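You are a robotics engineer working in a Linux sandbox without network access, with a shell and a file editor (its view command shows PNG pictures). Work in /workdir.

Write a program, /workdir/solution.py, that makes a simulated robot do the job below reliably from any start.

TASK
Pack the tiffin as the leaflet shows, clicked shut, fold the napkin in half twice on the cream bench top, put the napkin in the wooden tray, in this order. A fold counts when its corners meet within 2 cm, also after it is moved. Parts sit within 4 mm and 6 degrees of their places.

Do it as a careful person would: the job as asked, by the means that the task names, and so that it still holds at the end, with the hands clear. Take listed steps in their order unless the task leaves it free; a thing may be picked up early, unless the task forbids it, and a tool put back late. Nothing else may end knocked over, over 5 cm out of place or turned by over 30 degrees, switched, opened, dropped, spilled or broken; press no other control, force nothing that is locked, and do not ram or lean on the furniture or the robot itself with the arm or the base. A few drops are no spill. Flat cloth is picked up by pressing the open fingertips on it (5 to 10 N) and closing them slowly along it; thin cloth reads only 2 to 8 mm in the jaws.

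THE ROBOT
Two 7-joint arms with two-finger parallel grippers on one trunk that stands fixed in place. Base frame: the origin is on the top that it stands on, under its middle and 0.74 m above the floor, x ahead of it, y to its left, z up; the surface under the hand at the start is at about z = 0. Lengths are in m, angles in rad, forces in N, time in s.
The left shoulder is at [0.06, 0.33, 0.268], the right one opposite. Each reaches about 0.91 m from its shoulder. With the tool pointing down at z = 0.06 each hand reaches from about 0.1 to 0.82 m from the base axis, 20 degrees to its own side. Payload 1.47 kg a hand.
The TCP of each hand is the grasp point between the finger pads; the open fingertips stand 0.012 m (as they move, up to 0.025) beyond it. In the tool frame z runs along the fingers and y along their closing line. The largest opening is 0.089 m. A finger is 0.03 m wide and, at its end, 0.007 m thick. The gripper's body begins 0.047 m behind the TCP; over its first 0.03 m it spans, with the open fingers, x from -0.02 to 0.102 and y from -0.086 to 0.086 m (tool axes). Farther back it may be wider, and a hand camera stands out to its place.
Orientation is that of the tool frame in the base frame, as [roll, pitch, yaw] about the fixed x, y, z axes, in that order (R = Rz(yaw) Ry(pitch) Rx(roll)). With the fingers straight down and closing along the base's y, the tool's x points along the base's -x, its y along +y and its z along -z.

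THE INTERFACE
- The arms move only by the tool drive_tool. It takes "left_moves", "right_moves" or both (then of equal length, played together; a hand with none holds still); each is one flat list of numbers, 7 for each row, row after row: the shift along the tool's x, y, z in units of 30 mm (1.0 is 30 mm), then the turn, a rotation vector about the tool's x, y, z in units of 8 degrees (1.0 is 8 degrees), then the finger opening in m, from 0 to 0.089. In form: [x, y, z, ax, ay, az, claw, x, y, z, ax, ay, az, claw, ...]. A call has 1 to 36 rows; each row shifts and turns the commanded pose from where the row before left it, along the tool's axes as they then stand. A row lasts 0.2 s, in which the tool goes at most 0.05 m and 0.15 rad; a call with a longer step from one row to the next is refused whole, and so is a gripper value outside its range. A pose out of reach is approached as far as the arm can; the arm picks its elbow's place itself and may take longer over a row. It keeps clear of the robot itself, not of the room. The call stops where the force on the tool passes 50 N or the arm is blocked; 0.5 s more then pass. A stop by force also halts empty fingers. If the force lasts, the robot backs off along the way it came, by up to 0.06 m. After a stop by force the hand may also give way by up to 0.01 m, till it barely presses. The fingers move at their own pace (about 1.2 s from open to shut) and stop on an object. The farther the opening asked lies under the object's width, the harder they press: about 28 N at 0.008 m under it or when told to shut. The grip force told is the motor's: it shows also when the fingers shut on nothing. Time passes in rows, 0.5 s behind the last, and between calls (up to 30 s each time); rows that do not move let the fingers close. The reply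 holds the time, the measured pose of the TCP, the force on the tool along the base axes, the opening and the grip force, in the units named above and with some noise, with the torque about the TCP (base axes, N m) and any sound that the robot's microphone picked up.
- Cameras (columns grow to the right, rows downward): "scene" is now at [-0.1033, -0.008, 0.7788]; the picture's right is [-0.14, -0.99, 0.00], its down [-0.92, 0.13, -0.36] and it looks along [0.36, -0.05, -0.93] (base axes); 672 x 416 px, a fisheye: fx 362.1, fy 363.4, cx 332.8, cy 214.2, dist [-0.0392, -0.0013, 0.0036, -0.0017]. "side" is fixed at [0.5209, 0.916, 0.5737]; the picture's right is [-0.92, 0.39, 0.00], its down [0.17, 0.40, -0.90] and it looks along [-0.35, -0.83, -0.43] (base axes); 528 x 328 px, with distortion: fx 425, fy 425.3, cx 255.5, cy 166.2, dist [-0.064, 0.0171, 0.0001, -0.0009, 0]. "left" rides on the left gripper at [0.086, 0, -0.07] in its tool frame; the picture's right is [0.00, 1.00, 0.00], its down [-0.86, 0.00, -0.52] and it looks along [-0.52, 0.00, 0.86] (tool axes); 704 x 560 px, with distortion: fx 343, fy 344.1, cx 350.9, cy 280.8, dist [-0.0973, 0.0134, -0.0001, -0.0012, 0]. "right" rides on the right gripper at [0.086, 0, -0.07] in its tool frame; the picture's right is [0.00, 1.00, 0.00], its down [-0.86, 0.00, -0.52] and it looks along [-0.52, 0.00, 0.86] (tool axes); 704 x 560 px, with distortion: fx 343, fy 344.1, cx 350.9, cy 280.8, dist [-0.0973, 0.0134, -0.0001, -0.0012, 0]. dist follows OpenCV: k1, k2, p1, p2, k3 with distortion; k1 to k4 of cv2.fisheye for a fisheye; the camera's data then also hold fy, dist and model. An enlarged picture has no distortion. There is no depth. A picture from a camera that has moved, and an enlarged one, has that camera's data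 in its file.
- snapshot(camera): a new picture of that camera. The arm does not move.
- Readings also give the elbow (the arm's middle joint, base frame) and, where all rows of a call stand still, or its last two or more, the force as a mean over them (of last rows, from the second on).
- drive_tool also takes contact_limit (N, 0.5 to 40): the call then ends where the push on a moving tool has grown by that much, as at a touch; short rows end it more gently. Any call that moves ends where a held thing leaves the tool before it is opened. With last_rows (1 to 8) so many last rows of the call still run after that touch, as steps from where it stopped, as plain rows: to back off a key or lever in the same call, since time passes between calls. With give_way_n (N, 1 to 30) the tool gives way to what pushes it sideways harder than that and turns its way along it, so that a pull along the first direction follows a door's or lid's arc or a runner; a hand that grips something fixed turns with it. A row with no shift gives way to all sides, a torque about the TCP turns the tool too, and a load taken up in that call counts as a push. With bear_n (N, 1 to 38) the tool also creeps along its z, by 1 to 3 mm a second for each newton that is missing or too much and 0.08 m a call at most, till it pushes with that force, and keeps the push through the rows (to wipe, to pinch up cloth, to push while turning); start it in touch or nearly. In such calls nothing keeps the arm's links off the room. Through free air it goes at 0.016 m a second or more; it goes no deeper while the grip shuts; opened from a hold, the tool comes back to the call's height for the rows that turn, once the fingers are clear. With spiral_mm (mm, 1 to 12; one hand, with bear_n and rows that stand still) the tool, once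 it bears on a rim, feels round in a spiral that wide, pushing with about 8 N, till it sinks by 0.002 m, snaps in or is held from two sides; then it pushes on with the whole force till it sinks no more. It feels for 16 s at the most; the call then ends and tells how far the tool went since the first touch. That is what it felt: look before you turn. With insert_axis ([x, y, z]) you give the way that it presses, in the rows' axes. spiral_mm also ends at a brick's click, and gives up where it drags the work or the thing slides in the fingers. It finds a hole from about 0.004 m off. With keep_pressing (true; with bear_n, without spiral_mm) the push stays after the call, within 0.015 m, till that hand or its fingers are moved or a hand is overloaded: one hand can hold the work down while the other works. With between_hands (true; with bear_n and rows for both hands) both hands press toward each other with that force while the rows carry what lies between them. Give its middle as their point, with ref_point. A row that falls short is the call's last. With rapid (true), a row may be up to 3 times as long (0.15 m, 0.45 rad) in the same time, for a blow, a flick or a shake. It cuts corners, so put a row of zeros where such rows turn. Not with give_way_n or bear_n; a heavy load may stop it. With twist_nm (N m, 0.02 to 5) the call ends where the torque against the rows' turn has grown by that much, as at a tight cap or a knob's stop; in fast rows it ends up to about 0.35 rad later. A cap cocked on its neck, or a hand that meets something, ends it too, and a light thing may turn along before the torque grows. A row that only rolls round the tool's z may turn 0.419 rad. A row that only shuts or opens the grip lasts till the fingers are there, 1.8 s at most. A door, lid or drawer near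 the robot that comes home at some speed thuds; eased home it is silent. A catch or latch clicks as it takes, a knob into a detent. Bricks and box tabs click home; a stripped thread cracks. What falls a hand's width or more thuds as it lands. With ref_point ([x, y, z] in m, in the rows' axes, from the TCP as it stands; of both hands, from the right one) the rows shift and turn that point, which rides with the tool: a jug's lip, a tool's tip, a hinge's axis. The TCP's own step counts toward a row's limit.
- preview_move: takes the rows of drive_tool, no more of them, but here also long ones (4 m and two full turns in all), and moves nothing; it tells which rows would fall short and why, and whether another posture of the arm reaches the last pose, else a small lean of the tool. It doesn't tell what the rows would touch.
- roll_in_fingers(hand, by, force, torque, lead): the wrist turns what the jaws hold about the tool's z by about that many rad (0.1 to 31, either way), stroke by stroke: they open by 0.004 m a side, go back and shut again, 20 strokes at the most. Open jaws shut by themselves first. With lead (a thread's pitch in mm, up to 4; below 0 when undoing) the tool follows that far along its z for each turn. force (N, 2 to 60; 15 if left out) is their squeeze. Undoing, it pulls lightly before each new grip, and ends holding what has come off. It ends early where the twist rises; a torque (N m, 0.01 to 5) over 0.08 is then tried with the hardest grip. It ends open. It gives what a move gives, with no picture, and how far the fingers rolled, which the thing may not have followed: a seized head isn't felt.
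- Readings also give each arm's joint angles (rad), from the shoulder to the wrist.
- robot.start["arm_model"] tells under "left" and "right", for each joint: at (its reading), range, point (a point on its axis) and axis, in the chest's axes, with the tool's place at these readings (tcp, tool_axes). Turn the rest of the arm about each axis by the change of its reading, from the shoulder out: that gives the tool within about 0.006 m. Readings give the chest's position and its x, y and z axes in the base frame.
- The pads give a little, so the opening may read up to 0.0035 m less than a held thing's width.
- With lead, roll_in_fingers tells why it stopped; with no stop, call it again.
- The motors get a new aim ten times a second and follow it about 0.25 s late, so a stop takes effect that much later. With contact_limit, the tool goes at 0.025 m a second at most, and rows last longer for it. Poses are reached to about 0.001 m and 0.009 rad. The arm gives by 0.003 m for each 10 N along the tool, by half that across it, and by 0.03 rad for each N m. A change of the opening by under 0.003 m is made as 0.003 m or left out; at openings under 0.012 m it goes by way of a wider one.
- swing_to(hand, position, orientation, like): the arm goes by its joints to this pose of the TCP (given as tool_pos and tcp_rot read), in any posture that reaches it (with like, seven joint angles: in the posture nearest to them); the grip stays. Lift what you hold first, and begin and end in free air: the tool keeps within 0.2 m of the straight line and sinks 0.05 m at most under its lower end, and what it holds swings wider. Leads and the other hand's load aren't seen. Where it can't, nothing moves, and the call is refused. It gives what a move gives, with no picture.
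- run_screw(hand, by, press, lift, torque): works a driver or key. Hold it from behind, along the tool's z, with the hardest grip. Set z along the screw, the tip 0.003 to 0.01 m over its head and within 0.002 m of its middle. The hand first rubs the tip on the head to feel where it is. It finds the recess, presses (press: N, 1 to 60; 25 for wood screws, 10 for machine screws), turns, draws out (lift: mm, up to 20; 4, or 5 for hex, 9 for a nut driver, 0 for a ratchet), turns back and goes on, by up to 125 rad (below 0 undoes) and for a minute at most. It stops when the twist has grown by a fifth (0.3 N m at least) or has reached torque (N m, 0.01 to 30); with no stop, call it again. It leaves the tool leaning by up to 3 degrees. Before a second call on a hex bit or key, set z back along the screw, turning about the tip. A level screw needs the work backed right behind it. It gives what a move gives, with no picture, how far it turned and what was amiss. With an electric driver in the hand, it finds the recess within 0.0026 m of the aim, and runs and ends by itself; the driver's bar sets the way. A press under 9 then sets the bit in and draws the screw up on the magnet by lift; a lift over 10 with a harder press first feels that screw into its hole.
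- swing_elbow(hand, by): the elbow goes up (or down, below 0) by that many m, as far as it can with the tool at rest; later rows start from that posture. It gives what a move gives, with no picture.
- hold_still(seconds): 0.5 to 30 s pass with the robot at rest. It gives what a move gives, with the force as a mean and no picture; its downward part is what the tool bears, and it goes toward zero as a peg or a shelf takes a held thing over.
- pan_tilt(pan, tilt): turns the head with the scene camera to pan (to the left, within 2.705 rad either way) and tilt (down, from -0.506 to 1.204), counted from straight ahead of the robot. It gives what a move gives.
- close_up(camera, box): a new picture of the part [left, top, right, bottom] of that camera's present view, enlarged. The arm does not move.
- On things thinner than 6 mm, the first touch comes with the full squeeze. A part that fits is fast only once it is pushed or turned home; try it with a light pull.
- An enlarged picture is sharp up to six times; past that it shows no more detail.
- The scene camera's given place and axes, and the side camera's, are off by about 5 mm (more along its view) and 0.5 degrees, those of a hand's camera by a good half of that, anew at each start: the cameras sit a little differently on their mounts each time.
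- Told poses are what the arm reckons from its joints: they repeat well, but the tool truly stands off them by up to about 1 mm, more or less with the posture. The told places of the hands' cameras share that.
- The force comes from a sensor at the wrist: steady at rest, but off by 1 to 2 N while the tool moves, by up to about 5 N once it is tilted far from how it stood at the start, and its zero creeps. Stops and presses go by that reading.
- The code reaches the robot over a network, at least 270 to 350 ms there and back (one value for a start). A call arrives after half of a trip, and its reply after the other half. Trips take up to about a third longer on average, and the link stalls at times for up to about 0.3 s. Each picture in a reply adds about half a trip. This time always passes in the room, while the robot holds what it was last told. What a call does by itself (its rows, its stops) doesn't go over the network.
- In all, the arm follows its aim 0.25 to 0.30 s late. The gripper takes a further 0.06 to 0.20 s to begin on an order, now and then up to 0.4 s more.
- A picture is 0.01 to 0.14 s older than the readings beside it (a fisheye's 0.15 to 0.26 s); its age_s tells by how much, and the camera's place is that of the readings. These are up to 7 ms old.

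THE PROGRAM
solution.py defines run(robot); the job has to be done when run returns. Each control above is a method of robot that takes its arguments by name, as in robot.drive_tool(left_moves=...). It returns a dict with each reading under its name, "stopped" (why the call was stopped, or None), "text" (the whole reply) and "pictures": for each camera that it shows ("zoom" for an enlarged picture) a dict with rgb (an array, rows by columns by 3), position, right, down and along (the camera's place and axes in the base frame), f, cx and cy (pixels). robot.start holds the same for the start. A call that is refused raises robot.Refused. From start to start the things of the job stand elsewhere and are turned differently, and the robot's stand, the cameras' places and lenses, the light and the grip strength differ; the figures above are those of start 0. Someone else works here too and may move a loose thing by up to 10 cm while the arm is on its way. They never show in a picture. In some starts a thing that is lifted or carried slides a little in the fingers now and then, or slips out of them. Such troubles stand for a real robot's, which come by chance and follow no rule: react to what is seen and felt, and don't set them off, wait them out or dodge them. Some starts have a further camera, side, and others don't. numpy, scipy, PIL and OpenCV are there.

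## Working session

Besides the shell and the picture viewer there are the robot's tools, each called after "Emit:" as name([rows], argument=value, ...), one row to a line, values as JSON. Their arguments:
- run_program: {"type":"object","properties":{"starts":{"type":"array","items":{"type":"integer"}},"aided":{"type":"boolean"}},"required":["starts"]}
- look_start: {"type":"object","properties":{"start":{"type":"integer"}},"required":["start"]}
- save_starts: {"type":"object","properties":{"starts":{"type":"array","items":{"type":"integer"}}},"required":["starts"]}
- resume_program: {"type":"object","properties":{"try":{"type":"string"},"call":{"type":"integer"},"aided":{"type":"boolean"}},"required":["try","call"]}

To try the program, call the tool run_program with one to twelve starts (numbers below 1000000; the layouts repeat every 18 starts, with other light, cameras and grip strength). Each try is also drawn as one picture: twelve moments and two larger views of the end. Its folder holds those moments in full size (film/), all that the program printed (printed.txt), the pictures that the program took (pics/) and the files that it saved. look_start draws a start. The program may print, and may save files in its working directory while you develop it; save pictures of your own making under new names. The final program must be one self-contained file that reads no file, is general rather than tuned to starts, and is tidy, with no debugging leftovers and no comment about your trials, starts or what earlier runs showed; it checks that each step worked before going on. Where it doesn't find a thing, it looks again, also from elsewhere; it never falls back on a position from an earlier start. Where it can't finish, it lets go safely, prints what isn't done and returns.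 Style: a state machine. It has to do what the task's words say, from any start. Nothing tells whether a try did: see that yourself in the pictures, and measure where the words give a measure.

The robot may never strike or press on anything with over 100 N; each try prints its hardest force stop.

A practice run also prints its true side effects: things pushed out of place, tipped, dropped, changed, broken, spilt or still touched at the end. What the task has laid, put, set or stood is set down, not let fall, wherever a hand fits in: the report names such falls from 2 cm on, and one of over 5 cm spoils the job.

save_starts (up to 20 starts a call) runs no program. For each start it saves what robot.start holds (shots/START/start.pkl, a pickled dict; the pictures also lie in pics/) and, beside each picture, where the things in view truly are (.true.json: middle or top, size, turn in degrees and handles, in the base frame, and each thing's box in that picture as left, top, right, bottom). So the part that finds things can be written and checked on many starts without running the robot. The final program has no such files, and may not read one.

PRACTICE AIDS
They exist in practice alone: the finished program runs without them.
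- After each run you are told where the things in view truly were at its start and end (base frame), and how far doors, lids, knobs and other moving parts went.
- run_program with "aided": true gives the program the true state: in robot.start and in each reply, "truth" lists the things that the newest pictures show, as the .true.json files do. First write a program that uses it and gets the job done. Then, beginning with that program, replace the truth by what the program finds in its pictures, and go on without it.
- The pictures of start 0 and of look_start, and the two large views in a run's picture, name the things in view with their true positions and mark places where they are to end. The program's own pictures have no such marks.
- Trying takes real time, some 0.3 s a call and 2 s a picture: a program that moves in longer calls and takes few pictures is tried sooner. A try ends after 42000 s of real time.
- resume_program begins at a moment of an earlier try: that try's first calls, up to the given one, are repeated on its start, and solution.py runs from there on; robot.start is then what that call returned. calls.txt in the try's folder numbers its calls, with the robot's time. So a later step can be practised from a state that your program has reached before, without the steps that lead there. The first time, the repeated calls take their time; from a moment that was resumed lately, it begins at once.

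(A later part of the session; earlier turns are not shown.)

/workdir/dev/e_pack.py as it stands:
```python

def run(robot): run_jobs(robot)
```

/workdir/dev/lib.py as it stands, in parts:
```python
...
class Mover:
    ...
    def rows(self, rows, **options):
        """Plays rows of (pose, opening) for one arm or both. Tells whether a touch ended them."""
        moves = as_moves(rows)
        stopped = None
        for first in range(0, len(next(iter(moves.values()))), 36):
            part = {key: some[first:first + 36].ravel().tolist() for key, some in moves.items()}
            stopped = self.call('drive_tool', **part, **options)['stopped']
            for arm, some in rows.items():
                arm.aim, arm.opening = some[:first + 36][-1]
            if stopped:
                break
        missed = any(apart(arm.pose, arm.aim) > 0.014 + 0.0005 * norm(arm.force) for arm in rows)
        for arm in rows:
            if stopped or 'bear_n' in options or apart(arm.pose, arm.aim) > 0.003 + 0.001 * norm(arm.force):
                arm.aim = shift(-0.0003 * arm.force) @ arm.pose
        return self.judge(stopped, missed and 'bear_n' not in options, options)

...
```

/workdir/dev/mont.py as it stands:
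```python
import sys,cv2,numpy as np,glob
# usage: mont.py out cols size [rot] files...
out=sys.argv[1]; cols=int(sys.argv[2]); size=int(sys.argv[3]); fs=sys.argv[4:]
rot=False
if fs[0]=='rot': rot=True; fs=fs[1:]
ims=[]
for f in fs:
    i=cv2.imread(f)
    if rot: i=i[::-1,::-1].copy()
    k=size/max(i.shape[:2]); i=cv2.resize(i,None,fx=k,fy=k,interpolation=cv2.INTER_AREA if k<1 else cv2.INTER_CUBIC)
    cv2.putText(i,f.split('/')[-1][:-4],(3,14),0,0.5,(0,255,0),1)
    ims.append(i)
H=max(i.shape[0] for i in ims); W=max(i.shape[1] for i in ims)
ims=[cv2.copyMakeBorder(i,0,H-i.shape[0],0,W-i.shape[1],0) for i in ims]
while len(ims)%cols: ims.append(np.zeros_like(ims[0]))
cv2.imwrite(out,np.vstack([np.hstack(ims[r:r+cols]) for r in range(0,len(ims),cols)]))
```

Emit:
resume_program(try="runs/081_start1", call=207, aided=true)

```text
start 1: the program ran to its end; ended at 483 s after 50 calls; force stops 0; side effects: none; picture: runs/083_start1/film.png
truly, at the start (base frame, m): tiffin carrier middle [0.271, 0.029, 0.077], turned -91.0 degrees; yellow tin middle [0.462, 0.327, 0.029], turned -92.0 degrees; green tin middle [0.457, 0.207, 0.029], turned -92.0 degrees; red tin middle [0.345, 0.332, 0.029], turned -92.0 degrees; pickle pot middle [0.257, 0.372, 0.022], turned -92.0 degrees; steel cover middle [0.336, 0.185, 0.022], turned 90.0 degrees; tiffin spoon middle [0.206, 0.372, 0.066], turned -92.0 degrees; salt pot middle [0.254, 0.308, 0.027], turned -92.0 degrees; pickle lid middle [0.251, 0.245, 0.016], turned 88.0 degrees; carrying handle middle [0.156, 0.197, 0.014], turned 128.0 degrees; salt lid middle [0.249, 0.177, 0.016], turned 88.0 degrees; napkin middle [0.356, -0.18, 0.014], its own corners [[0.338, -0.231, 0.001], [0.256,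 -0.178, 0.03], [0.315, -0.033, 0.001], [0.505, -0.216, 0.003]], 41% lying open; cream bench top top [0.332, -0.075, 0.0], turned 90.0 degrees; napkin tray top [0.317, -0.454, 0.005], turned -84.0 degrees; leaflet middle [0.603, -0.175, 0.133], turned -87.0 degrees; yellow chopping board middle [0.345, 0.272, 0.023], turned -92.0 degrees
truly, at the end (base frame, m): tiffin carrier middle [0.271, 0.029, 0.077], turned -91.0 degrees; yellow tin middle [0.294, 0.039, 0.025], turned -93.0 degrees; green tin middle [0.295, 0.038, 0.061], turned -93.0 degrees; red tin middle [0.287, 0.037, 0.099], turned -107.0 degrees; pickle pot middle [0.305, 0.038, 0.092], turned -116.0 degrees; steel cover middle [0.336, 0.185, 0.022], turned 90.0 degrees; tiffin spoon middle [0.206, 0.372, 0.066], turned -92.0 degrees; salt pot middle [0.214, 0.041, 0.022], turned 133.0 degrees; pickle lid middle [0.307, 0.038, 0.101], turned 77.0 degrees; carrying handle middle [0.156, 0.197, 0.014], turned 128.0 degrees; salt lid middle [0.214, 0.041, 0.037], turned 72.0 degrees; napkin middle [0.356, -0.18, 0.014], its own corners [[0.338, -0.231, 0.001], [0.256, -0.178, 0.03], [0.315, -0.033, 0.001], [0.505, -0.216, 0.003]], 41% lying open; cream bench top top [0.332, -0.075, 0.0], turned 90.0 degrees; napkin tray top [0.317, -0.454, 0.005], turned -84.0 degrees; yellow chopping board middle [0.345, 0.272, 0.023], turned -92.0 degrees
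SETBACK pickle lid the pickle lid does not sit in its place
SETBACK pickle lid the fingers met something on the way to the pickle lid
SETBACK pickle lid the hands find no way to move the pickle lid
```

```bash
cd /workdir && cut -c1-170 runs/083_start1/log.txt
```

```text
0 plan left 45 [-0.3 -0.8  0.5  2.9  0.6  1.1  0.6]
411 confirm pickle lid [0, 1, -1] (0.85, 1.0)
413 confirm pickle lid [0, 1, -1] (0.78, 1.0)
419 grip 0.0412 [-0.6 -0.1  0.2] [0.2 0.4 0.8]
428 check ([-1, 1], 0.0) 0.49
428 held [ 0.1  1.1 -0.7] [ 0.3 -0.2 -0. ] 0.92
432 held [-0.4 -1.1  0.7] [-0.2  0.2 -0. ] 0.9
432 confirm pickle pot [0, 0, -1] (0.85, 1.0) [  2.1  -1.1 -16. ]
435 hover [-0.1  0.4 14.9]
438 touch [ 0.3 -0.   0.6] [0.4 0.  0.8] 
447 top [ 0.5 -0.1  3.1]
448 push 6 [ 0.7 -0.6  3.8] [-0.5  0.3 -0.7] 
450 push 13 [-0.3 -0.4  8.3] [ 0.3  0.3 -1.2] 
451 push 20 [ 0.3  1.6 12.6] [-0.7  1.4 -2.6] 
453 push 27 [-0.7  2.3 20.7] [ 0.2  0.5 -3.6] 
454 push 33 [-1.4  1.  24.8] [ 0.2  0.4 -5.1] heard: snap
458 check ([-1, 1], 0.5) 0.57
458 seat pickle lid [0, 0, 0] (0.74, 1.0) [3, -2, 0] true [3, 4, 7] 6
458 SETBACK pickle lid the pickle lid does not sit in its place heard: snap
462 plan left -45 [ 0.9 -0.5 -0.   2.6  0.   0.8  0.1]
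467 confirm pickle lid [0, 2, 0] (0.64, 1.0)
469 confirm pickle lid [0, 1, 0] (0.57, 1.0)
474 SETBACK pickle lid the fingers met something on the way to the pickle lid  [[0.86, -0.29, 0.03, 2.7, 0.02, 0.57, 0.08], [-0.01, -0.6, -0.0, 1.8, 0.01, 1.42, -0.01]]
479 SETBACK pickle lid the hands find no way to move the pickle lid  [[0.84, -0.53, 0.04, 2.42, 0.03, 1.08, 0.07], [-0.01, -0.6, -0.0, 1.8, 0.01, 1.42, -0.01]]
```

```bash
cd /workdir && ls runs/083_start1/pics/*zoom.png | tail -9 | xargs -n1 basename | tr '\n' ' '; python3 dev/mont.py v/a.png 3 560 $(ls runs/083_start1/pics/*zoom.png | tail -7 | head -6); awk '$2>425' runs/083_start1/calls.txt | tr '\n' ';' | sed 's/ s / /g; s/drive_tool/d/g'
```

```text
252_zoom.png 261_zoom.png 262_zoom.png 265_zoom.png 266_zoom.png 282_zoom.png 284_zoom.png 289_zoom.png 291_zoom.png 220 426.6 d;221 427.9 d;222 428.2 close_up;223 428.8 close_up;224 430.5 d;225 432.2 d;226 432.6 close_up;227 433.1 close_up;228 435.2 d;229 438.1 d;230 439.7 d;231 441.4 d;232 443.6 d;233 445.0 d;234 447.0 d;235 448.2 d;236 449.5 d;237 450.7 d;238 452.6 d;239 454.4 d;240 456.6 d;241 457.9 d;242 458.2 close_up;243 458.8 close_up;244 460.8 d;245 462.4 d;246 465.5 swing_to;247 467.2 d;248 467.6 close_up;249 469.0 d;250 469.4 close_up;251 470.6 d;252 473.7 d;253 475.4 d;254 477.1 d;255 479.3 d;256 480.9 d;257 482.6 d;
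```

View /workdir/v/a.png

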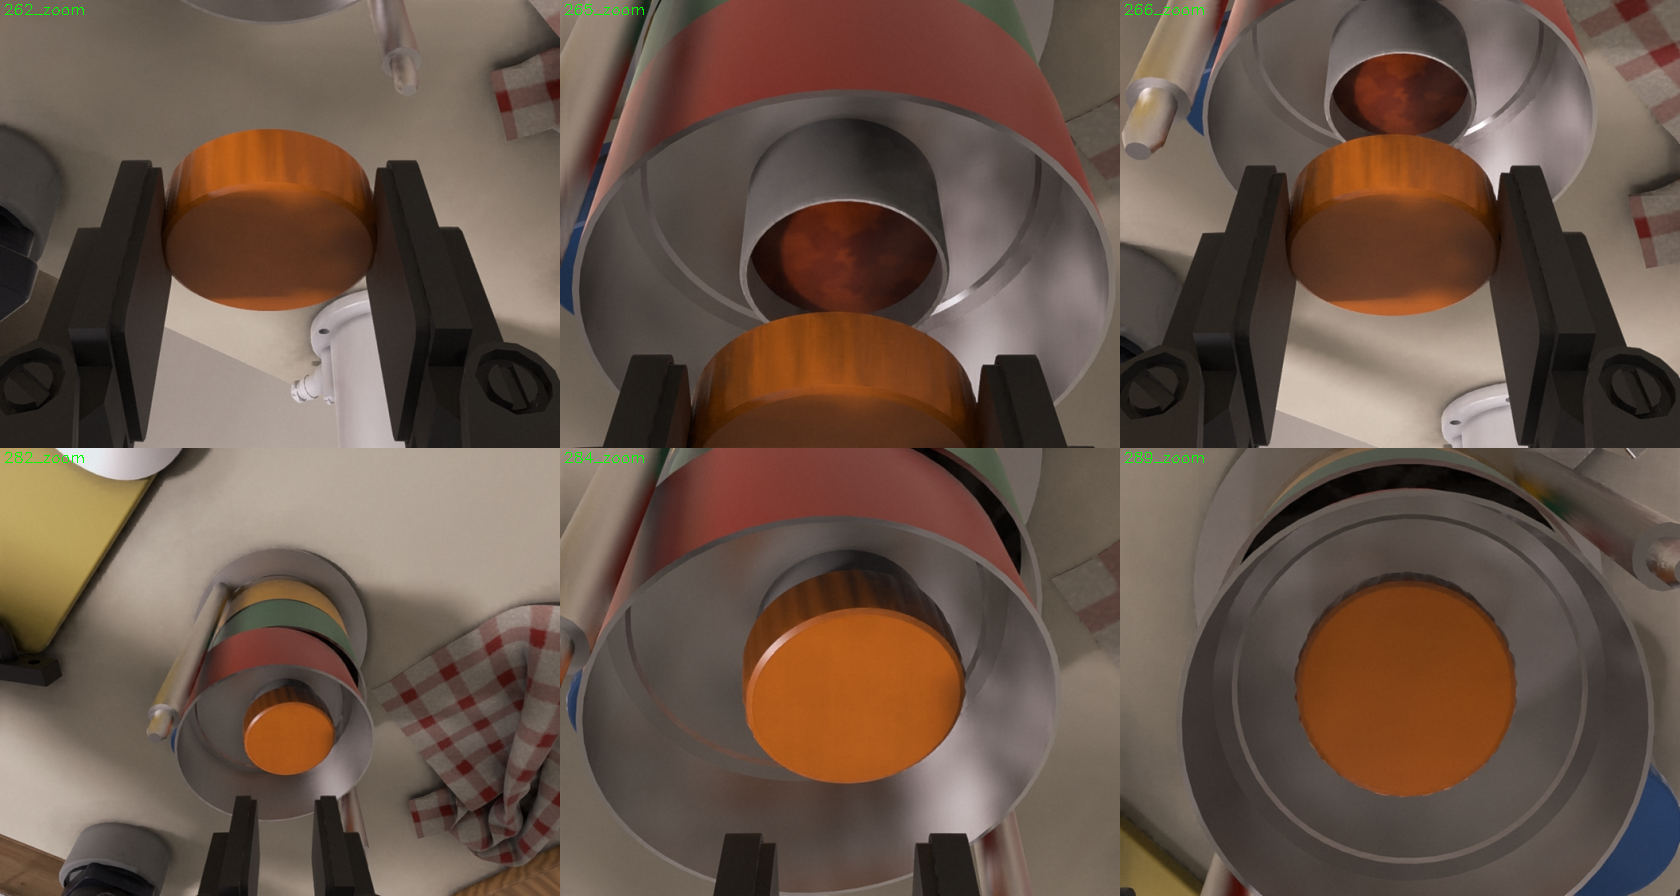

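```bash
cd /workdir && wc -l src/*.py dev/x_*.py dev/e_pack.py && cat src/10_base.py src/30_move.py
```

```text
   133 src/10_base.py
   274 src/20_see.py
    64 src/25_shapes.py
   442 src/30_move.py
    55 src/35_eyes.py
    70 src/40_find.py
   180 src/42_things.py
   125 src/45_gingham.py
   179 src/50_scout.py
   260 src/55_pack.py
   248 src/60_napkin.py
    56 dev/x_common.py
    56 dev/x_pack.py
    20 dev/x_resume.py
     2 dev/e_pack.py
  2164 total
"""Packs the tiffin, folds the napkin twice and puts it in the tray.

Every thing is found in the robot's own pictures by fitting a model of its
outline. Arm moves are planned against a model of the robot and of what was
seen. The job is a state machine; each state checks its result before the
next one starts. Lengths are in m, angles in rad, poses are 4 x 4 matrices.
"""
from dataclasses import dataclass
from functools import partial
from itertools import islice, product

import cv2
import numpy as np
from scipy.spatial.transform import Rotation

DEG = np.pi / 180
X, Y, Z = np.eye(3)


class Setback(Exception):
    """A step did not work out and may be tried again."""


class Slipped(Setback):
    """The held thing is no longer in the fingers."""


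# ---------------------------------------------------------------- geometry
# These functions take single values or whole arrays of them.

def norm(vectors):
    return np.sqrt(np.einsum('...i,...i', vectors, vectors))


def unit(vectors):
    return vectors / (norm(vectors)[..., None] + 1e-12)


def vector(x, y, z=0.0):
    return np.stack(np.broadcast_arrays(x, y, z), -1).astype(float)


def towards(yaw):
    return vector(np.cos(yaw), np.sin(yaw))


def heading(direction):
    return np.arctan2(direction[..., 1], direction[..., 0])


def wrap(angle):
    return (angle + np.pi) % (2 * np.pi) - np.pi


def shift(offset):
    offset = np.asarray(offset, float)
    frame = np.tile(np.eye(4), offset.shape[:-1] + (1, 1))
    frame[..., :offset.shape[-1], 3] = offset
    return frame


def turn(axis, angle):
    cross = np.zeros(np.shape(axis)[:-1] + (4, 4))
    cross[..., [2, 0, 1], [1, 2, 0]], cross[..., [1, 2, 0], [2, 0, 1]] = axis, -axis
    angle = np.asarray(angle)[..., None, None]
    return np.eye(4) + np.sin(angle) * cross + (1 - np.cos(angle)) * (cross @ cross)


def spin(rotation_vector):
    return turn(unit(rotation_vector), norm(rotation_vector))


def spin_of(frame):
    return Rotation.from_matrix(frame[..., :3, :3].reshape(-1, 3, 3)).as_rotvec().reshape(frame.shape[:-2] + (3,))


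def pose(position, axes):
    frame = shift(position)
    frame[:3, :3] = axes
    return frame


def upright(position, yaw):
    return shift(position) @ turn(Z, yaw)


def place_of(frame):
    return frame[..., :3, 3].copy()


def yaw_of(frame):
    return heading(frame[..., :3, 0])


def turn_of(frame):
    return shift(-place_of(frame)) @ frame


def inverse(frame):
    return turn_of(frame).swapaxes(-1, -2) @ shift(-place_of(frame))


def apply(frame, points):
    points = np.asarray(points, float) @ frame[..., :3, :3].swapaxes(-1, -2)
    return points + (place_of(frame)[..., None, :] if points.ndim == frame.ndim else place_of(frame))


def raised(frame, height):
    return shift(vector(0, 0, height)) @ frame


def apart(first, second):
    return norm(place_of(first) - place_of(second))


def blend(first, last, share):
    step = inverse(first) @ last
    return first @ shift(share * place_of(step)) @ spin(share * spin_of(step))


def pointing(yaw, pitch=0.0):
    """Fingers down, camera on the yaw side; with pitch the fingers lean to that side."""
    return turn(Z, yaw) @ turn(X, np.pi) @ turn(Y, pitch)


def finger_length(width):
    """How far the fingertips stand beyond the TCP at this opening."""
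    return 0.0255 - 2.6 * (width - 0.018) ** 2


def by_tips(frame, width):
    """The tool pose that has the middle of its fingertips in this frame."""
    return frame @ shift(vector(0, 0, -finger_length(width)))

# ------------------------------------------------------------------ moving

OPEN = 0.089
CAMERA = np.array([0.086, 0.0, -0.07])
CAMERA_PITCH = 31 * DEG
GIVE = np.array([0.00015, 0.00015, 0.0003])    # of the arm, for each newton
SPRAWL = 0.00012    # how far each newton of a downward push drives the tool away from the shoulder
POSTURES = (0, 0), (1, 0), (-1, 0), (0, 1), (0, -1)
REST = {name: shift((0.42, y, 0.56)) @ pointing(0, 30 * DEG) for name, y in (('left', 0.44), ('right', -0.335))}

# Bodies are filled with balls: rows of x, y, z and radius.
NOBODY = np.array([[0, 0, 9.0, 0]])
MAST = np.array([[0, 0, 0.03, 0.055], [0, 0, 0.08, 0.04], [0.055, 0, 0.085, 0.03]]
                + [[-0.22 * (z - 0.08), 0, z, 0.025] for z in np.arange(0.12, 0.7, 0.04)])
PALM = np.array([[0, y, -0.071, 0.024] for y in (-0.03, 0, 0.03)]
                + [[0, y, -0.1, 0.03] for y in (-0.023, 0.023)]
                + [[0, y, -0.132, 0.036] for y in (-0.015, 0.015)]
                + [[0.088, 0, -0.073, 0.021], [0.058, 0, -0.1, 0.013], [-0.045, 0, -0.1, 0.018],
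                   [-0.045, 0, -0.125, 0.018], [0, 0, -0.17, 0.043], [0, 0, -0.21, 0.046], [0, 0, -0.255, 0.05]])
KNUCKLES = np.array([[0, y, -0.06, 0.016] for y in (-0.072, 0.072)])


def hand_balls(width):
    tip, half = finger_length(width), width / 2
    finger = [[x, half + 0.0035, tip - 0.0035, 0.0035] for x in (-0.006, 0.006)]
    finger += [[x, half + 0.005, tip - back, 0.005] for x in (-0.01, 0, 0.01) for back in (0.014, 0.024)]
    finger += [[x, half + 0.007, tip - 0.038, 0.008] for x in (-0.008, 0.008)]
    finger += [[0, half + 0.012, tip - 0.058, 0.015], [0, 0.8 * half + 0.03, tip - 0.07, 0.014],
               [0, 0.6 * half + 0.046, tip - 0.082, 0.014]]
    return np.vstack([finger, np.array(finger) * [1, -1, 1, 1], PALM])


def balls_at(centres, radii):
    return np.concatenate([centres, np.broadcast_to(radii, centres.shape[:-1])[..., None]], -1)


def moved_balls(frame, balls):
    return balls_at(apply(frame, balls[:, :3]), balls[:, 3])


def joined(*bodies):
    return np.concatenate(bodies, -2)


def ball_gap(first, second):
    a, b = first[..., :3], second[..., :3]
    squares = norm(a)[..., None] ** 2 + norm(b)[..., None, :] ** 2 - 2 * a @ b.swapaxes(-1, -2)
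    return (np.sqrt(abs(squares)) - first[..., 3:] - second[..., None, :, 3]).min((-1, -2))


def in_pieces(ways, step, angle):
    """Ways, which are lists of poses, cut alike into short, straight pieces."""
    ways = [np.broadcast_arrays(*way) for way in ways]
    fine = [[way[0]] for way in ways]
    for goals in list(zip(*ways))[1:]:
        starts = [way[-1] for way in fine]
        count = max(max(apart(a, b).max() / step, norm(spin_of(inverse(a) @ b)).max() / angle)
                    for a, b in zip(starts, goals))
        for way, start, goal in zip(fine, starts, goals):
            way += [blend(start, goal, share) for share in np.linspace(0, 1, int(count) + 2)[1:]]
    return fine


def choices(*values):
    """Every combination of the values, as one flat array for each of them."""
    return [some.ravel() for some in np.meshgrid(*values, indexing='ij')]


def best_of(gaps, merits, complaint):
    """The number of the choice with the most merit among those that have clearance."""
    if not (gaps > 0).any():
        raise Setback(complaint)
    return np.where(gaps > 0, merits, -np.inf).argmax()


def outside(aside, above):
    """The distance from a body's side and top taken together, below 0 inside it."""
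    return np.hypot(np.maximum(aside, 0), np.maximum(above, 0)) + np.minimum(np.maximum(aside, above), 0)


def local(frame, points):
    return np.moveaxis(apply(inverse(frame), points), -1, 0)


def as_moves(rows):
    """Each arm's rows of (pose, opening) in the robot's own form."""
    moves = {}
    for arm, some in rows.items():
        goals = np.array([arm.aim] + [goal for goal, _ in some])
        steps = inverse(goals[:-1]) @ goals[1:]
        moves[arm.name + '_moves'] = np.c_[place_of(steps) / 0.03, spin_of(steps) / (8 * DEG),
                                           [opening for _, opening in some]]
    return moves


def tube(top, outer, inner=-1, height=9):
    """An upright tube by the middle of its top, its radii and its height."""
    return *top, outer, inner, top[2] - height


class Room:
    """What the arms must keep clear of: the bench, upright tubes, the tray, the leaflet and the walls."""

    def __init__(self):
        self.tubes = {'stands': [tube((0, 0, 0.012), 0.056), tube((0.06, 0.33, 0.012), 0.065),
                                 tube((0.06, -0.33, 0.012), 0.065)]}
        self.leaflet = self.tray = self.board = None
        self.front, self.right = 0.62, -0.44

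    def gaps(self, points, ignore=()):
        gaps = [self.front - points[..., 0], points[..., 1] - self.right]
        for x, y, top, outer, inner, foot in sum((self.tubes[name] for name in self.tubes if name not in ignore), []):
            away, z = np.hypot(points[..., 0] - x, points[..., 1] - y), points[..., 2]
            gaps.append(outside(np.maximum(away - outer, inner - away), np.maximum(z - top, foot - z)))
        if self.tray is not None and 'tray' not in ignore:
            x, y, z = local(self.tray, points)
            beyond = outside(abs(x) - TRAY_HALF, abs(y) - TRAY_HALF)
            gaps.append(outside(np.maximum(beyond, -beyond - TRAY_WALL), z - TRAY_TOP))
        if self.leaflet is not None:
            x, y, z = local(self.leaflet, points)
            before = z * np.sin(LEAFLET_LEAN) - x * np.cos(LEAFLET_LEAN)
            gaps.append(np.max([before, abs(y) - LEAFLET_HALF, z - LEAFLET_TOP], axis=0))
        return np.min(gaps, axis=0)

    def gap(self, balls, ignore=()):
        over_bench = np.where(balls[..., 3] < 0.012, 1.0, balls[..., 2] - BOARD_TOP)
        return (np.minimum(self.gaps(balls[..., :3], ignore), over_bench) - balls[..., 3]).min(-1)

    def on_ground(self, point):
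        """The point set down on the board or on the bench."""
        on_board = self.board is not None and (abs(local(self.board, point)[:2]) < BOARD_HALF).all()
        return vector(point[0], point[1], BOARD_TOP * on_board)

    def free_top(self, points, ignore=()):
        """How far points on the bench lie from everything that stands on it."""
        gaps = [self.gaps(points * [1, 1, 0], ignore)]
        for name, frame, half in (('tray', self.tray, (TRAY_HALF, TRAY_HALF)), ('board', self.board, BOARD_HALF)):
            if frame is not None and name not in ignore:
                x, y, _ = local(frame, points)
                gaps.append(outside(abs(x) - half[0], abs(y) - half[1]))
        return np.min(gaps, axis=0)


class Arm:
    """One arm: its kinematics, its newest readings and the pose that it was last told."""

    def __init__(self, name, start):
        model, chest = start['arm_model'][name], np.array(start['chest position'])
        self.name = name
        self.at, self.limits = np.array(model['at']), np.array(model['range']) + [0.1, -0.1]
        self.pivots, self.axes = np.array(model['point']) + chest, unit(np.array(model['axis']))
        self.tool = pose(model['tcp'] + chest, Rotation.from_matrix(np.array(model['tool_axes']).T).as_matrix())
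        self.shoulder, self.sense = self.pivots[0], np.sign(self.axes[0, 2])
        self.read(start)
        self.aim, self.opening = self.pose, min(self.width, OPEN)
        self.load = np.zeros((0, 4))

    def read(self, reply):
        value = {key[len(self.name) + 1:]: reply[key] for key in reply if key.startswith(self.name + '_')}
        self.pose = pose(value['tool_pos'], Rotation.from_euler('xyz', value['tcp_rot']).as_matrix())
        self.joints, self.force = np.array(value['joint angles']), np.array(value['force'])
        self.width, self.torque = value['grip_width'], np.array(value['torque'])

    def chain(self, joints):
        """The tool pose, and a point and the direction of each joint's axis."""
        turns = turn(self.axes, joints - self.at)
        turns[..., :3, 3] = self.pivots - np.einsum('...ij,...j', turns[..., :3, :3], self.pivots)
        for i in range(1, 7):
            turns[..., i, :, :] = turns[..., i - 1, :, :] @ turns[..., i, :, :]
        pivots, axes = (np.einsum('...ij,...j', turns[..., :3, :3], some) for some in (self.pivots, self.axes))
        return turns[..., 6, :, :] @ self.tool, pivots + place_of(turns), axes

    def solve(self, goals, seeds):
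        """Joint angles near the seeds for a row of goals, and which of them reach their goal."""
        joints, missed, busy = seeds.copy(), np.ones(len(seeds)), np.arange(len(seeds))
        for _ in range(30):
            tool, pivots, axes = self.chain(joints[busy])
            error = np.c_[place_of(goals[busy]) - place_of(tool), 0.3 * spin_of(goals[busy] @ inverse(tool))]
            effects = np.concatenate([np.cross(axes, place_of(tool)[:, None] - pivots), 0.3 * axes], -1)
            weights = np.linalg.solve(effects.swapaxes(1, 2) @ effects + 1e-4 * np.eye(6), error[..., None])
            step = (effects @ weights)[..., 0]
            size, missed[busy] = abs(step).max(1), norm(error)
            joints[busy] = np.clip(joints[busy] + step / np.maximum(1, 2 * size[:, None]), *self.limits.T)
            busy = busy[size > 0.004]
            if not len(busy):
                break
        return joints, missed < 0.002

    def seeds(self, goals, swing=0, twist=0):
        """Rough joint angles for a row of goals, with the elbow swung aside or the wrist twisted over."""
        wrists = apply(goals, -0.2 * Z) - self.shoulder
        near = (norm(wrists[:, :2]) < 0.27)[:, None]
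        if twist:
            seeds = np.where(near, [0, 0, 0, 2.6, 2.6 * twist, -0.5, 0], [0, 0.3, 0, 2.0, 2.8 * twist, -1.1, 0])
        else:
            seeds = np.where(near, [0, -0.5, 0.9 * swing, 2.6, 0, 1.1, 0], [0, 0, 0.6 * swing, 2.0, 0, 1.1, 0])
        seeds[:, 0] = self.sense * heading(wrists) - seeds[:, 2]
        seeds[:, 6] = np.clip(self.sense * yaw_of(inverse(self.chain(seeds)[0]) @ goals), -2.8, 2.8)
        return seeds

    def balls(self, joints, width):
        """Balls for the column, the upper arm, the forearm, the open knuckles, and the hand with its load."""
        tool, pivots, axes = self.chain(joints)
        (shoulder, bend, elbow, wrist), axes = np.moveaxis(pivots, -2, 0)[1:5], np.moveaxis(axes, -2, 0)
        forward, inward = axes[4] * np.sign((axes[4] * (wrist - elbow)).sum(-1, keepdims=True)), self.sense * axes[1]
        column = [shoulder * [1, 1, 0] + z * Z for z in (0.03, 0.08, 0.13, 0.18, 0.23)]
        column += [shoulder + side * inward for side in (-0.04, 0, 0.05, 0.095)]
        upper = [shoulder + share * (bend - shoulder) + side * inward
                 for share, side in ((0.2, 0.095), (0.4, 0.07), (0.5, 0), (0.7, 0), (0.9, 0))]
        upper += [elbow + side * axes[3] for side in (-0.035, 0.035)]
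        fore = [wrist - back * forward for back in (0.14, 0.2, 0.26)]
        fore += [wrist - back * forward + side * axes[5] for back in (0, 0.07) for side in (-0.035, 0.035)]
        return (balls_at(np.stack(column, -2), 0.051), balls_at(np.stack(upper, -2), [0.052] * 5 + [0.06] * 2),
                balls_at(np.stack(fore, -2), 0.05), moved_balls(tool, KNUCKLES),
                moved_balls(tool, np.vstack([hand_balls(width), self.load])))

    def body(self, joints=None, width=None):
        return joined(*(self.balls(self.joints, self.width) if joints is None else self.balls(joints, width)))


class Mover:
    """Plans and makes the moves of both arms."""

    def __init__(self, robot):
        self.robot = robot
        self.arms = self.left, self.right = Arm('left', robot.start), Arm('right', robot.start)
        self.room = Room()
        self.resting = {arm: self.plan(arm, [REST[arm.name]], OPEN, partner=NOBODY)[1][0] for arm in self.arms}
        self.room.right = min(self.room.right, self.right.body()[:, 1].min() - 0.08)
        self.heard = ''

    def call(self, control, **arguments):
        try:
            reply = getattr(self.robot, control)(**arguments)
        except self.robot.Refused as refusal:
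            raise Setback(f'{control} was refused: {refusal}') from None
        for arm in self.arms:
            if arm.name + '_tool_pos' in reply:
                arm.read(reply)
        self.heard += ' '.join(line for line in reply['text'].splitlines() if line.startswith('heard'))
        return reply

    def other(self, arm):
        return self.right if arm is self.left else self.left

    def gap(self, arm, joints, width, ignore, partner):
        """The least clearance of the arm in these postures; its hand may come closer than its links."""
        column, upper, fore, knuckles, hand = arm.balls(joints, width)
        links, wide = joined(upper, fore), joined(knuckles, hand)
        return np.min([self.room.gap(hand, ignore), self.room.gap(links) - 0.01,
                       ball_gap(wide, joined(column, upper)) - 0.02, ball_gap(wide, MAST) - 0.012,
                       ball_gap(links, MAST) - 0.015, ball_gap(fore, column) + 0.01,
                       ball_gap(joined(column, links, wide), partner) - 0.02], axis=0)

    def trace(self, arm, way, width, ignore=(), partner=None, posture=None):
        """Follows a way whose poses are rows of choices. Gives each choice's clearance and joint angles."""
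        way = np.array([goals if goals.ndim == 3 else goals[None] for goals in way])
        partner = self.other(arm).body() if partner is None else partner
        partner = np.broadcast_to(partner, way.shape[:2] + partner.shape[-2:])
        best, traces = np.full(way.shape[1], -1.0), np.zeros(way.shape[:2] + (7,))
        cramped = (norm(apply(way, -0.2 * Z)[..., :2] - arm.shoulder[:2]) < 0.25).any(0)
        for swing, twist in POSTURES[:5 if posture is None else 1]:
            gaps, joints = np.where((best < 0.015) & (cramped | (not twist)), 1.0, -1.0), np.zeros_like(traces)
            joints[-1] = arm.seeds(way[0], swing, twist) if posture is None else posture
            for i, goals in enumerate(way):
                live = gaps > np.maximum(best, 0)
                if not live.any():
                    break
                joints[i, live], reached = arm.solve(goals[live], joints[i - 1, live])
                found = np.where(reached, self.gap(arm, joints[i, live], width, ignore, partner[i, live]), -1)
                gaps[live] = np.minimum(gaps[live], found)
            better = gaps > np.where(best > 0, best + 0.003 + 0.005 * abs(twist), 0)
            best[better], traces[:, better] = gaps[better], joints[:, better]
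        return best, traces

    def plan(self, arm, way, width, ignore=(), partner=None, posture=None):
        """For each choice of way: its clearance, below 0 where there is none, and the posture to begin in."""
        gaps, traces = self.trace(arm, in_pieces([way], 0.08, 0.5)[0], width, ignore, partner, posture)
        return gaps, traces[0]

    def plan_both(self, ways, width, ignore=()):
        """The same for both arms moving side by side."""
        left_way, right_way = map(np.array, in_pieces(ways, 0.1, 0.6))
        gaps, left = self.trace(self.left, left_way, width, ignore, NOBODY)
        live, right = gaps > 0, np.zeros_like(left)
        both, right[:, live] = self.trace(self.right, right_way[:, live], width, ignore,
                                          self.left.body(left[:, live], width))
        gaps[live] = np.minimum(gaps[live], both)
        return gaps, np.stack([left[0], right[0]], 1)

    def choose(self, ways, width, merits, ignore=(), clearance=0.0):
        """The arm that can go all these ways while the other rests, its best choice and the posture to begin in."""
        plans = [[self.plan(arm, way, width, ignore, other.body(self.resting[other], OPEN)) for way in ways]
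                 for arm, other in zip(self.arms, self.arms[::-1])]
        gaps = np.array([np.min([gaps for gaps, _ in some], axis=0) for some in plans]) - clearance
        if not (gaps > 0).any():
            return None
        strain = np.array([sum(abs(postures[:, 4]) for _, postures in some) for some in plans])
        merits = merits + np.minimum(gaps, 0.015) - 0.003 * strain + [[0.05], [0]]
        which, best = divmod(np.where(gaps > 0, merits, -np.inf).argmax(), gaps.shape[1])
        return self.arms[which], best, plans[which][0][1][best]

    def rows(self, rows, **options):
        """Plays rows of (pose, opening) for one arm or both. Tells whether a touch ended them."""
        moves = as_moves(rows)
        stopped = None
        for first in range(0, len(next(iter(moves.values()))), 36):
            part = {key: some[first:first + 36].ravel().tolist() for key, some in moves.items()}
            stopped = self.call('drive_tool', **part, **options)['stopped']
            for arm, some in rows.items():
                arm.aim, arm.opening = some[:first + 36][-1]
            if stopped:
                break
        missed = any(apart(arm.pose, arm.aim) > 0.014 + 0.0005 * norm(arm.force) for arm in rows)
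        for arm in rows:
            if stopped or 'bear_n' in options or apart(arm.pose, arm.aim) > 0.003 + 0.001 * norm(arm.force):
                arm.aim = shift(-0.0003 * arm.force) @ arm.pose
        return self.judge(stopped, missed and 'bear_n' not in options, options)

    @staticmethod
    def judge(stopped, missed, options=()):
        if stopped and 'left the tool' in stopped:
            raise Slipped('it slipped out of the fingers')
        if stopped and ('spiral_mm' in options or 'contact_limit' in options and 'tool changed' in stopped):
            return True
        if stopped or missed:
            raise Setback(f'a move fell short ({stopped or "out of reach"})')
        return False

    def drive(self, ways, step=0.035, **options):
        """Moves one arm or both in straight lines through their goals, side by side."""
        fine = in_pieces([[arm.aim, *way] for arm, way in ways.items()], step, 0.12)
        return self.rows({arm: [(goal, arm.opening) for goal in way[1:]] for arm, way in zip(ways, fine)}, **options)

    def go(self, arm, *goals, **options):
        return self.drive({arm: goals}, **options)

    def lift(self, arm, height, **options):
        return self.go(arm, raised(arm.aim, height), **options)

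    def feel(self, arm, goal, force=4, step=0.002):
        """Creeps to the goal. Tells whether the hand touched something on the way."""
        return self.go(arm, goal, step=step, contact_limit=force)

    def push(self, arm, opening):
        """Pushes straight down, ever harder till something clicks, and eases off with this opening."""
        self.heard, start = '', arm.pose
        inward = unit((arm.shoulder - place_of(start)) * [1, 1, 0])
        for wanted in (6, 13, 20, 27, 33, 38, 42, 44, 44):
            more = wanted - arm.force[2]
            step = (arm.force * GIVE + place_of(start) - place_of(arm.pose)) * [1, 1, 0] + more * (SPRAWL * inward - GIVE * Z)
            self.rows({arm: [(shift(step) @ arm.aim, arm.opening)] * 2})
            self.note('push', wanted, np.round(arm.force, 1), np.round(1000 * (place_of(arm.pose) - place_of(start)), 1), self.heard)
            if self.heard or arm.pose[2, 3] < start[2, 3] - 0.012:
                break
        self.rows({arm: [(blend(arm.aim, start, share), opening) for share in (0.3, 0.6, 1, 1)]})
        return bool(self.heard)

    def line_up(self, arm, goal):
        """Takes out what the tool still stands aside of the goal."""
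        for _ in range(3):
            aside = (place_of(goal) - place_of(arm.pose))[:2]
            if norm(aside) > 0.0006:
                self.rows({arm: [(shift(0.8 * aside) @ arm.aim, arm.opening)] * 3})

    def grip(self, arm, opening):
        if opening != arm.opening:
            self.rows({arm: [(arm.aim, opening)] * 2})

    def swing(self, arm, goal, joints):
        """Moves by the joints. Tells whether the robot agreed to it."""
        angles = Rotation.from_matrix(goal[:3, :3]).as_euler('xyz')
        try:
            reply = self.call('swing_to', hand=arm.name, position=goal[:3, 3].tolist(),
                              orientation=angles.tolist(), like=joints.tolist())
        except Setback:
            return False
        missed = apart(arm.pose, goal) > 0.01
        arm.aim = arm.pose if missed or reply['stopped'] else goal
        self.judge(reply['stopped'], missed)
        return True

    def swing_stops(self, arm, first, last, margin, ignore):
        """The postures that split a swing into pieces that keep near their lines; None if it isn't clear."""
        count = int(abs(last - first).max() / 0.07) + 3
        way = np.linspace(first, last, count)
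        gaps, ramp = self.gap(arm, way, arm.opening, ignore, self.other(arm).body()), 0.002 * np.arange(count) - 0.004
        ends = np.clip(gaps[[0, -1]], -0.02, 0)
        if (gaps < np.minimum(np.minimum(ends[0] + ramp, ends[1] + ramp[::-1]), margin))[1:-1].any():
            return None
        tools = place_of(arm.chain(way)[0])
        bulge = norm(np.cross(tools - tools[0], unit(tools[-1] - tools[0]))).max()
        sag = min(tools[0, 2], tools[-1, 2]) - tools[:, 2].min()
        return list(np.linspace(first, last, int(max(bulge / 0.12, sag / 0.03)) + 2)[1:])

    def routes(self, arm, goal, joints, ignore):
        """Clear ways to the goal, the plainest first: how far to rise, the postures to swing to, how far to sink."""
        heights, partner = np.array([0, 0.05, 0.1, 0.16, 0.24]), self.other(arm).body()
        ends = []
        for frame, posture in ((arm.pose, arm.joints), (goal, joints)):
            postures, reached = arm.solve(raised(frame, heights), np.tile(posture, (5, 1)))
            clear = (reached & (self.gap(arm, postures, arm.opening, ignore, partner) > -0.005)) | (heights == 0)
            ends.append(list(zip(heights, postures[np.logical_and.accumulate(clear)])))
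        pairs = sorted(product(*ends), key=lambda pair: pair[0][0] + pair[1][0])
        detours = np.random.default_rng(0).normal(size=(40, 7)) * np.linspace(0.15, 0.7, 40)[:, None]
        for margin, asides in ((0.02, [None]), (0.01, [None]), (0.01, detours), (0.002, [None])):
            for aside, ((rise, first), (drop, last)) in product(asides, pairs[::1 if len(asides) == 1 else 4]):
                vias = [] if aside is None else [np.clip((first + last) / 2 + aside, *arm.limits.T)]
                legs = [self.swing_stops(arm, a, b, margin, ignore) for a, b in zip([first] + vias, vias + [last])]
                if None not in legs:
                    yield rise, sum(legs, []), drop

    def travel(self, arm, goal, joints=None, ignore=()):
        """Swings to the goal through free air, by another way where one is refused."""
        if joints is None:
            (gap,), (joints,) = self.plan(arm, [goal], arm.opening, ignore)
            if gap <= 0:
                raise Setback('a pose is out of reach')
        for tried in range(6):
            route = next(islice(self.routes(arm, goal, joints, ignore), tried * tried, None), None)
            if route is None:
                break
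            rise, postures, drop = route
            if rise:
                self.lift(arm, rise)
            goals = [arm.chain(posture)[0] for posture in postures[:-1]] + [raised(goal, drop)]
            if all(self.swing(arm, *stop) for stop in zip(goals, postures)):
                if drop:
                    self.go(arm, goal)
                return
        raise Setback('there is no clear way for the arm')

    def rest(self, arm):
        if apart(arm.pose, REST[arm.name]) > 0.01:
            self.travel(arm, REST[arm.name], self.resting[arm])


def viewing(point, yaw, distance, lean):
    """The tool pose whose camera stands on the yaw side of the point and looks at it, leaning so far."""
    eye = upright(point, yaw) @ shift(vector(distance * np.sin(lean), 0, distance * np.cos(lean)))
    return eye @ pointing(0, CAMERA_PITCH - lean - 13 * DEG) @ shift(-CAMERA)
```

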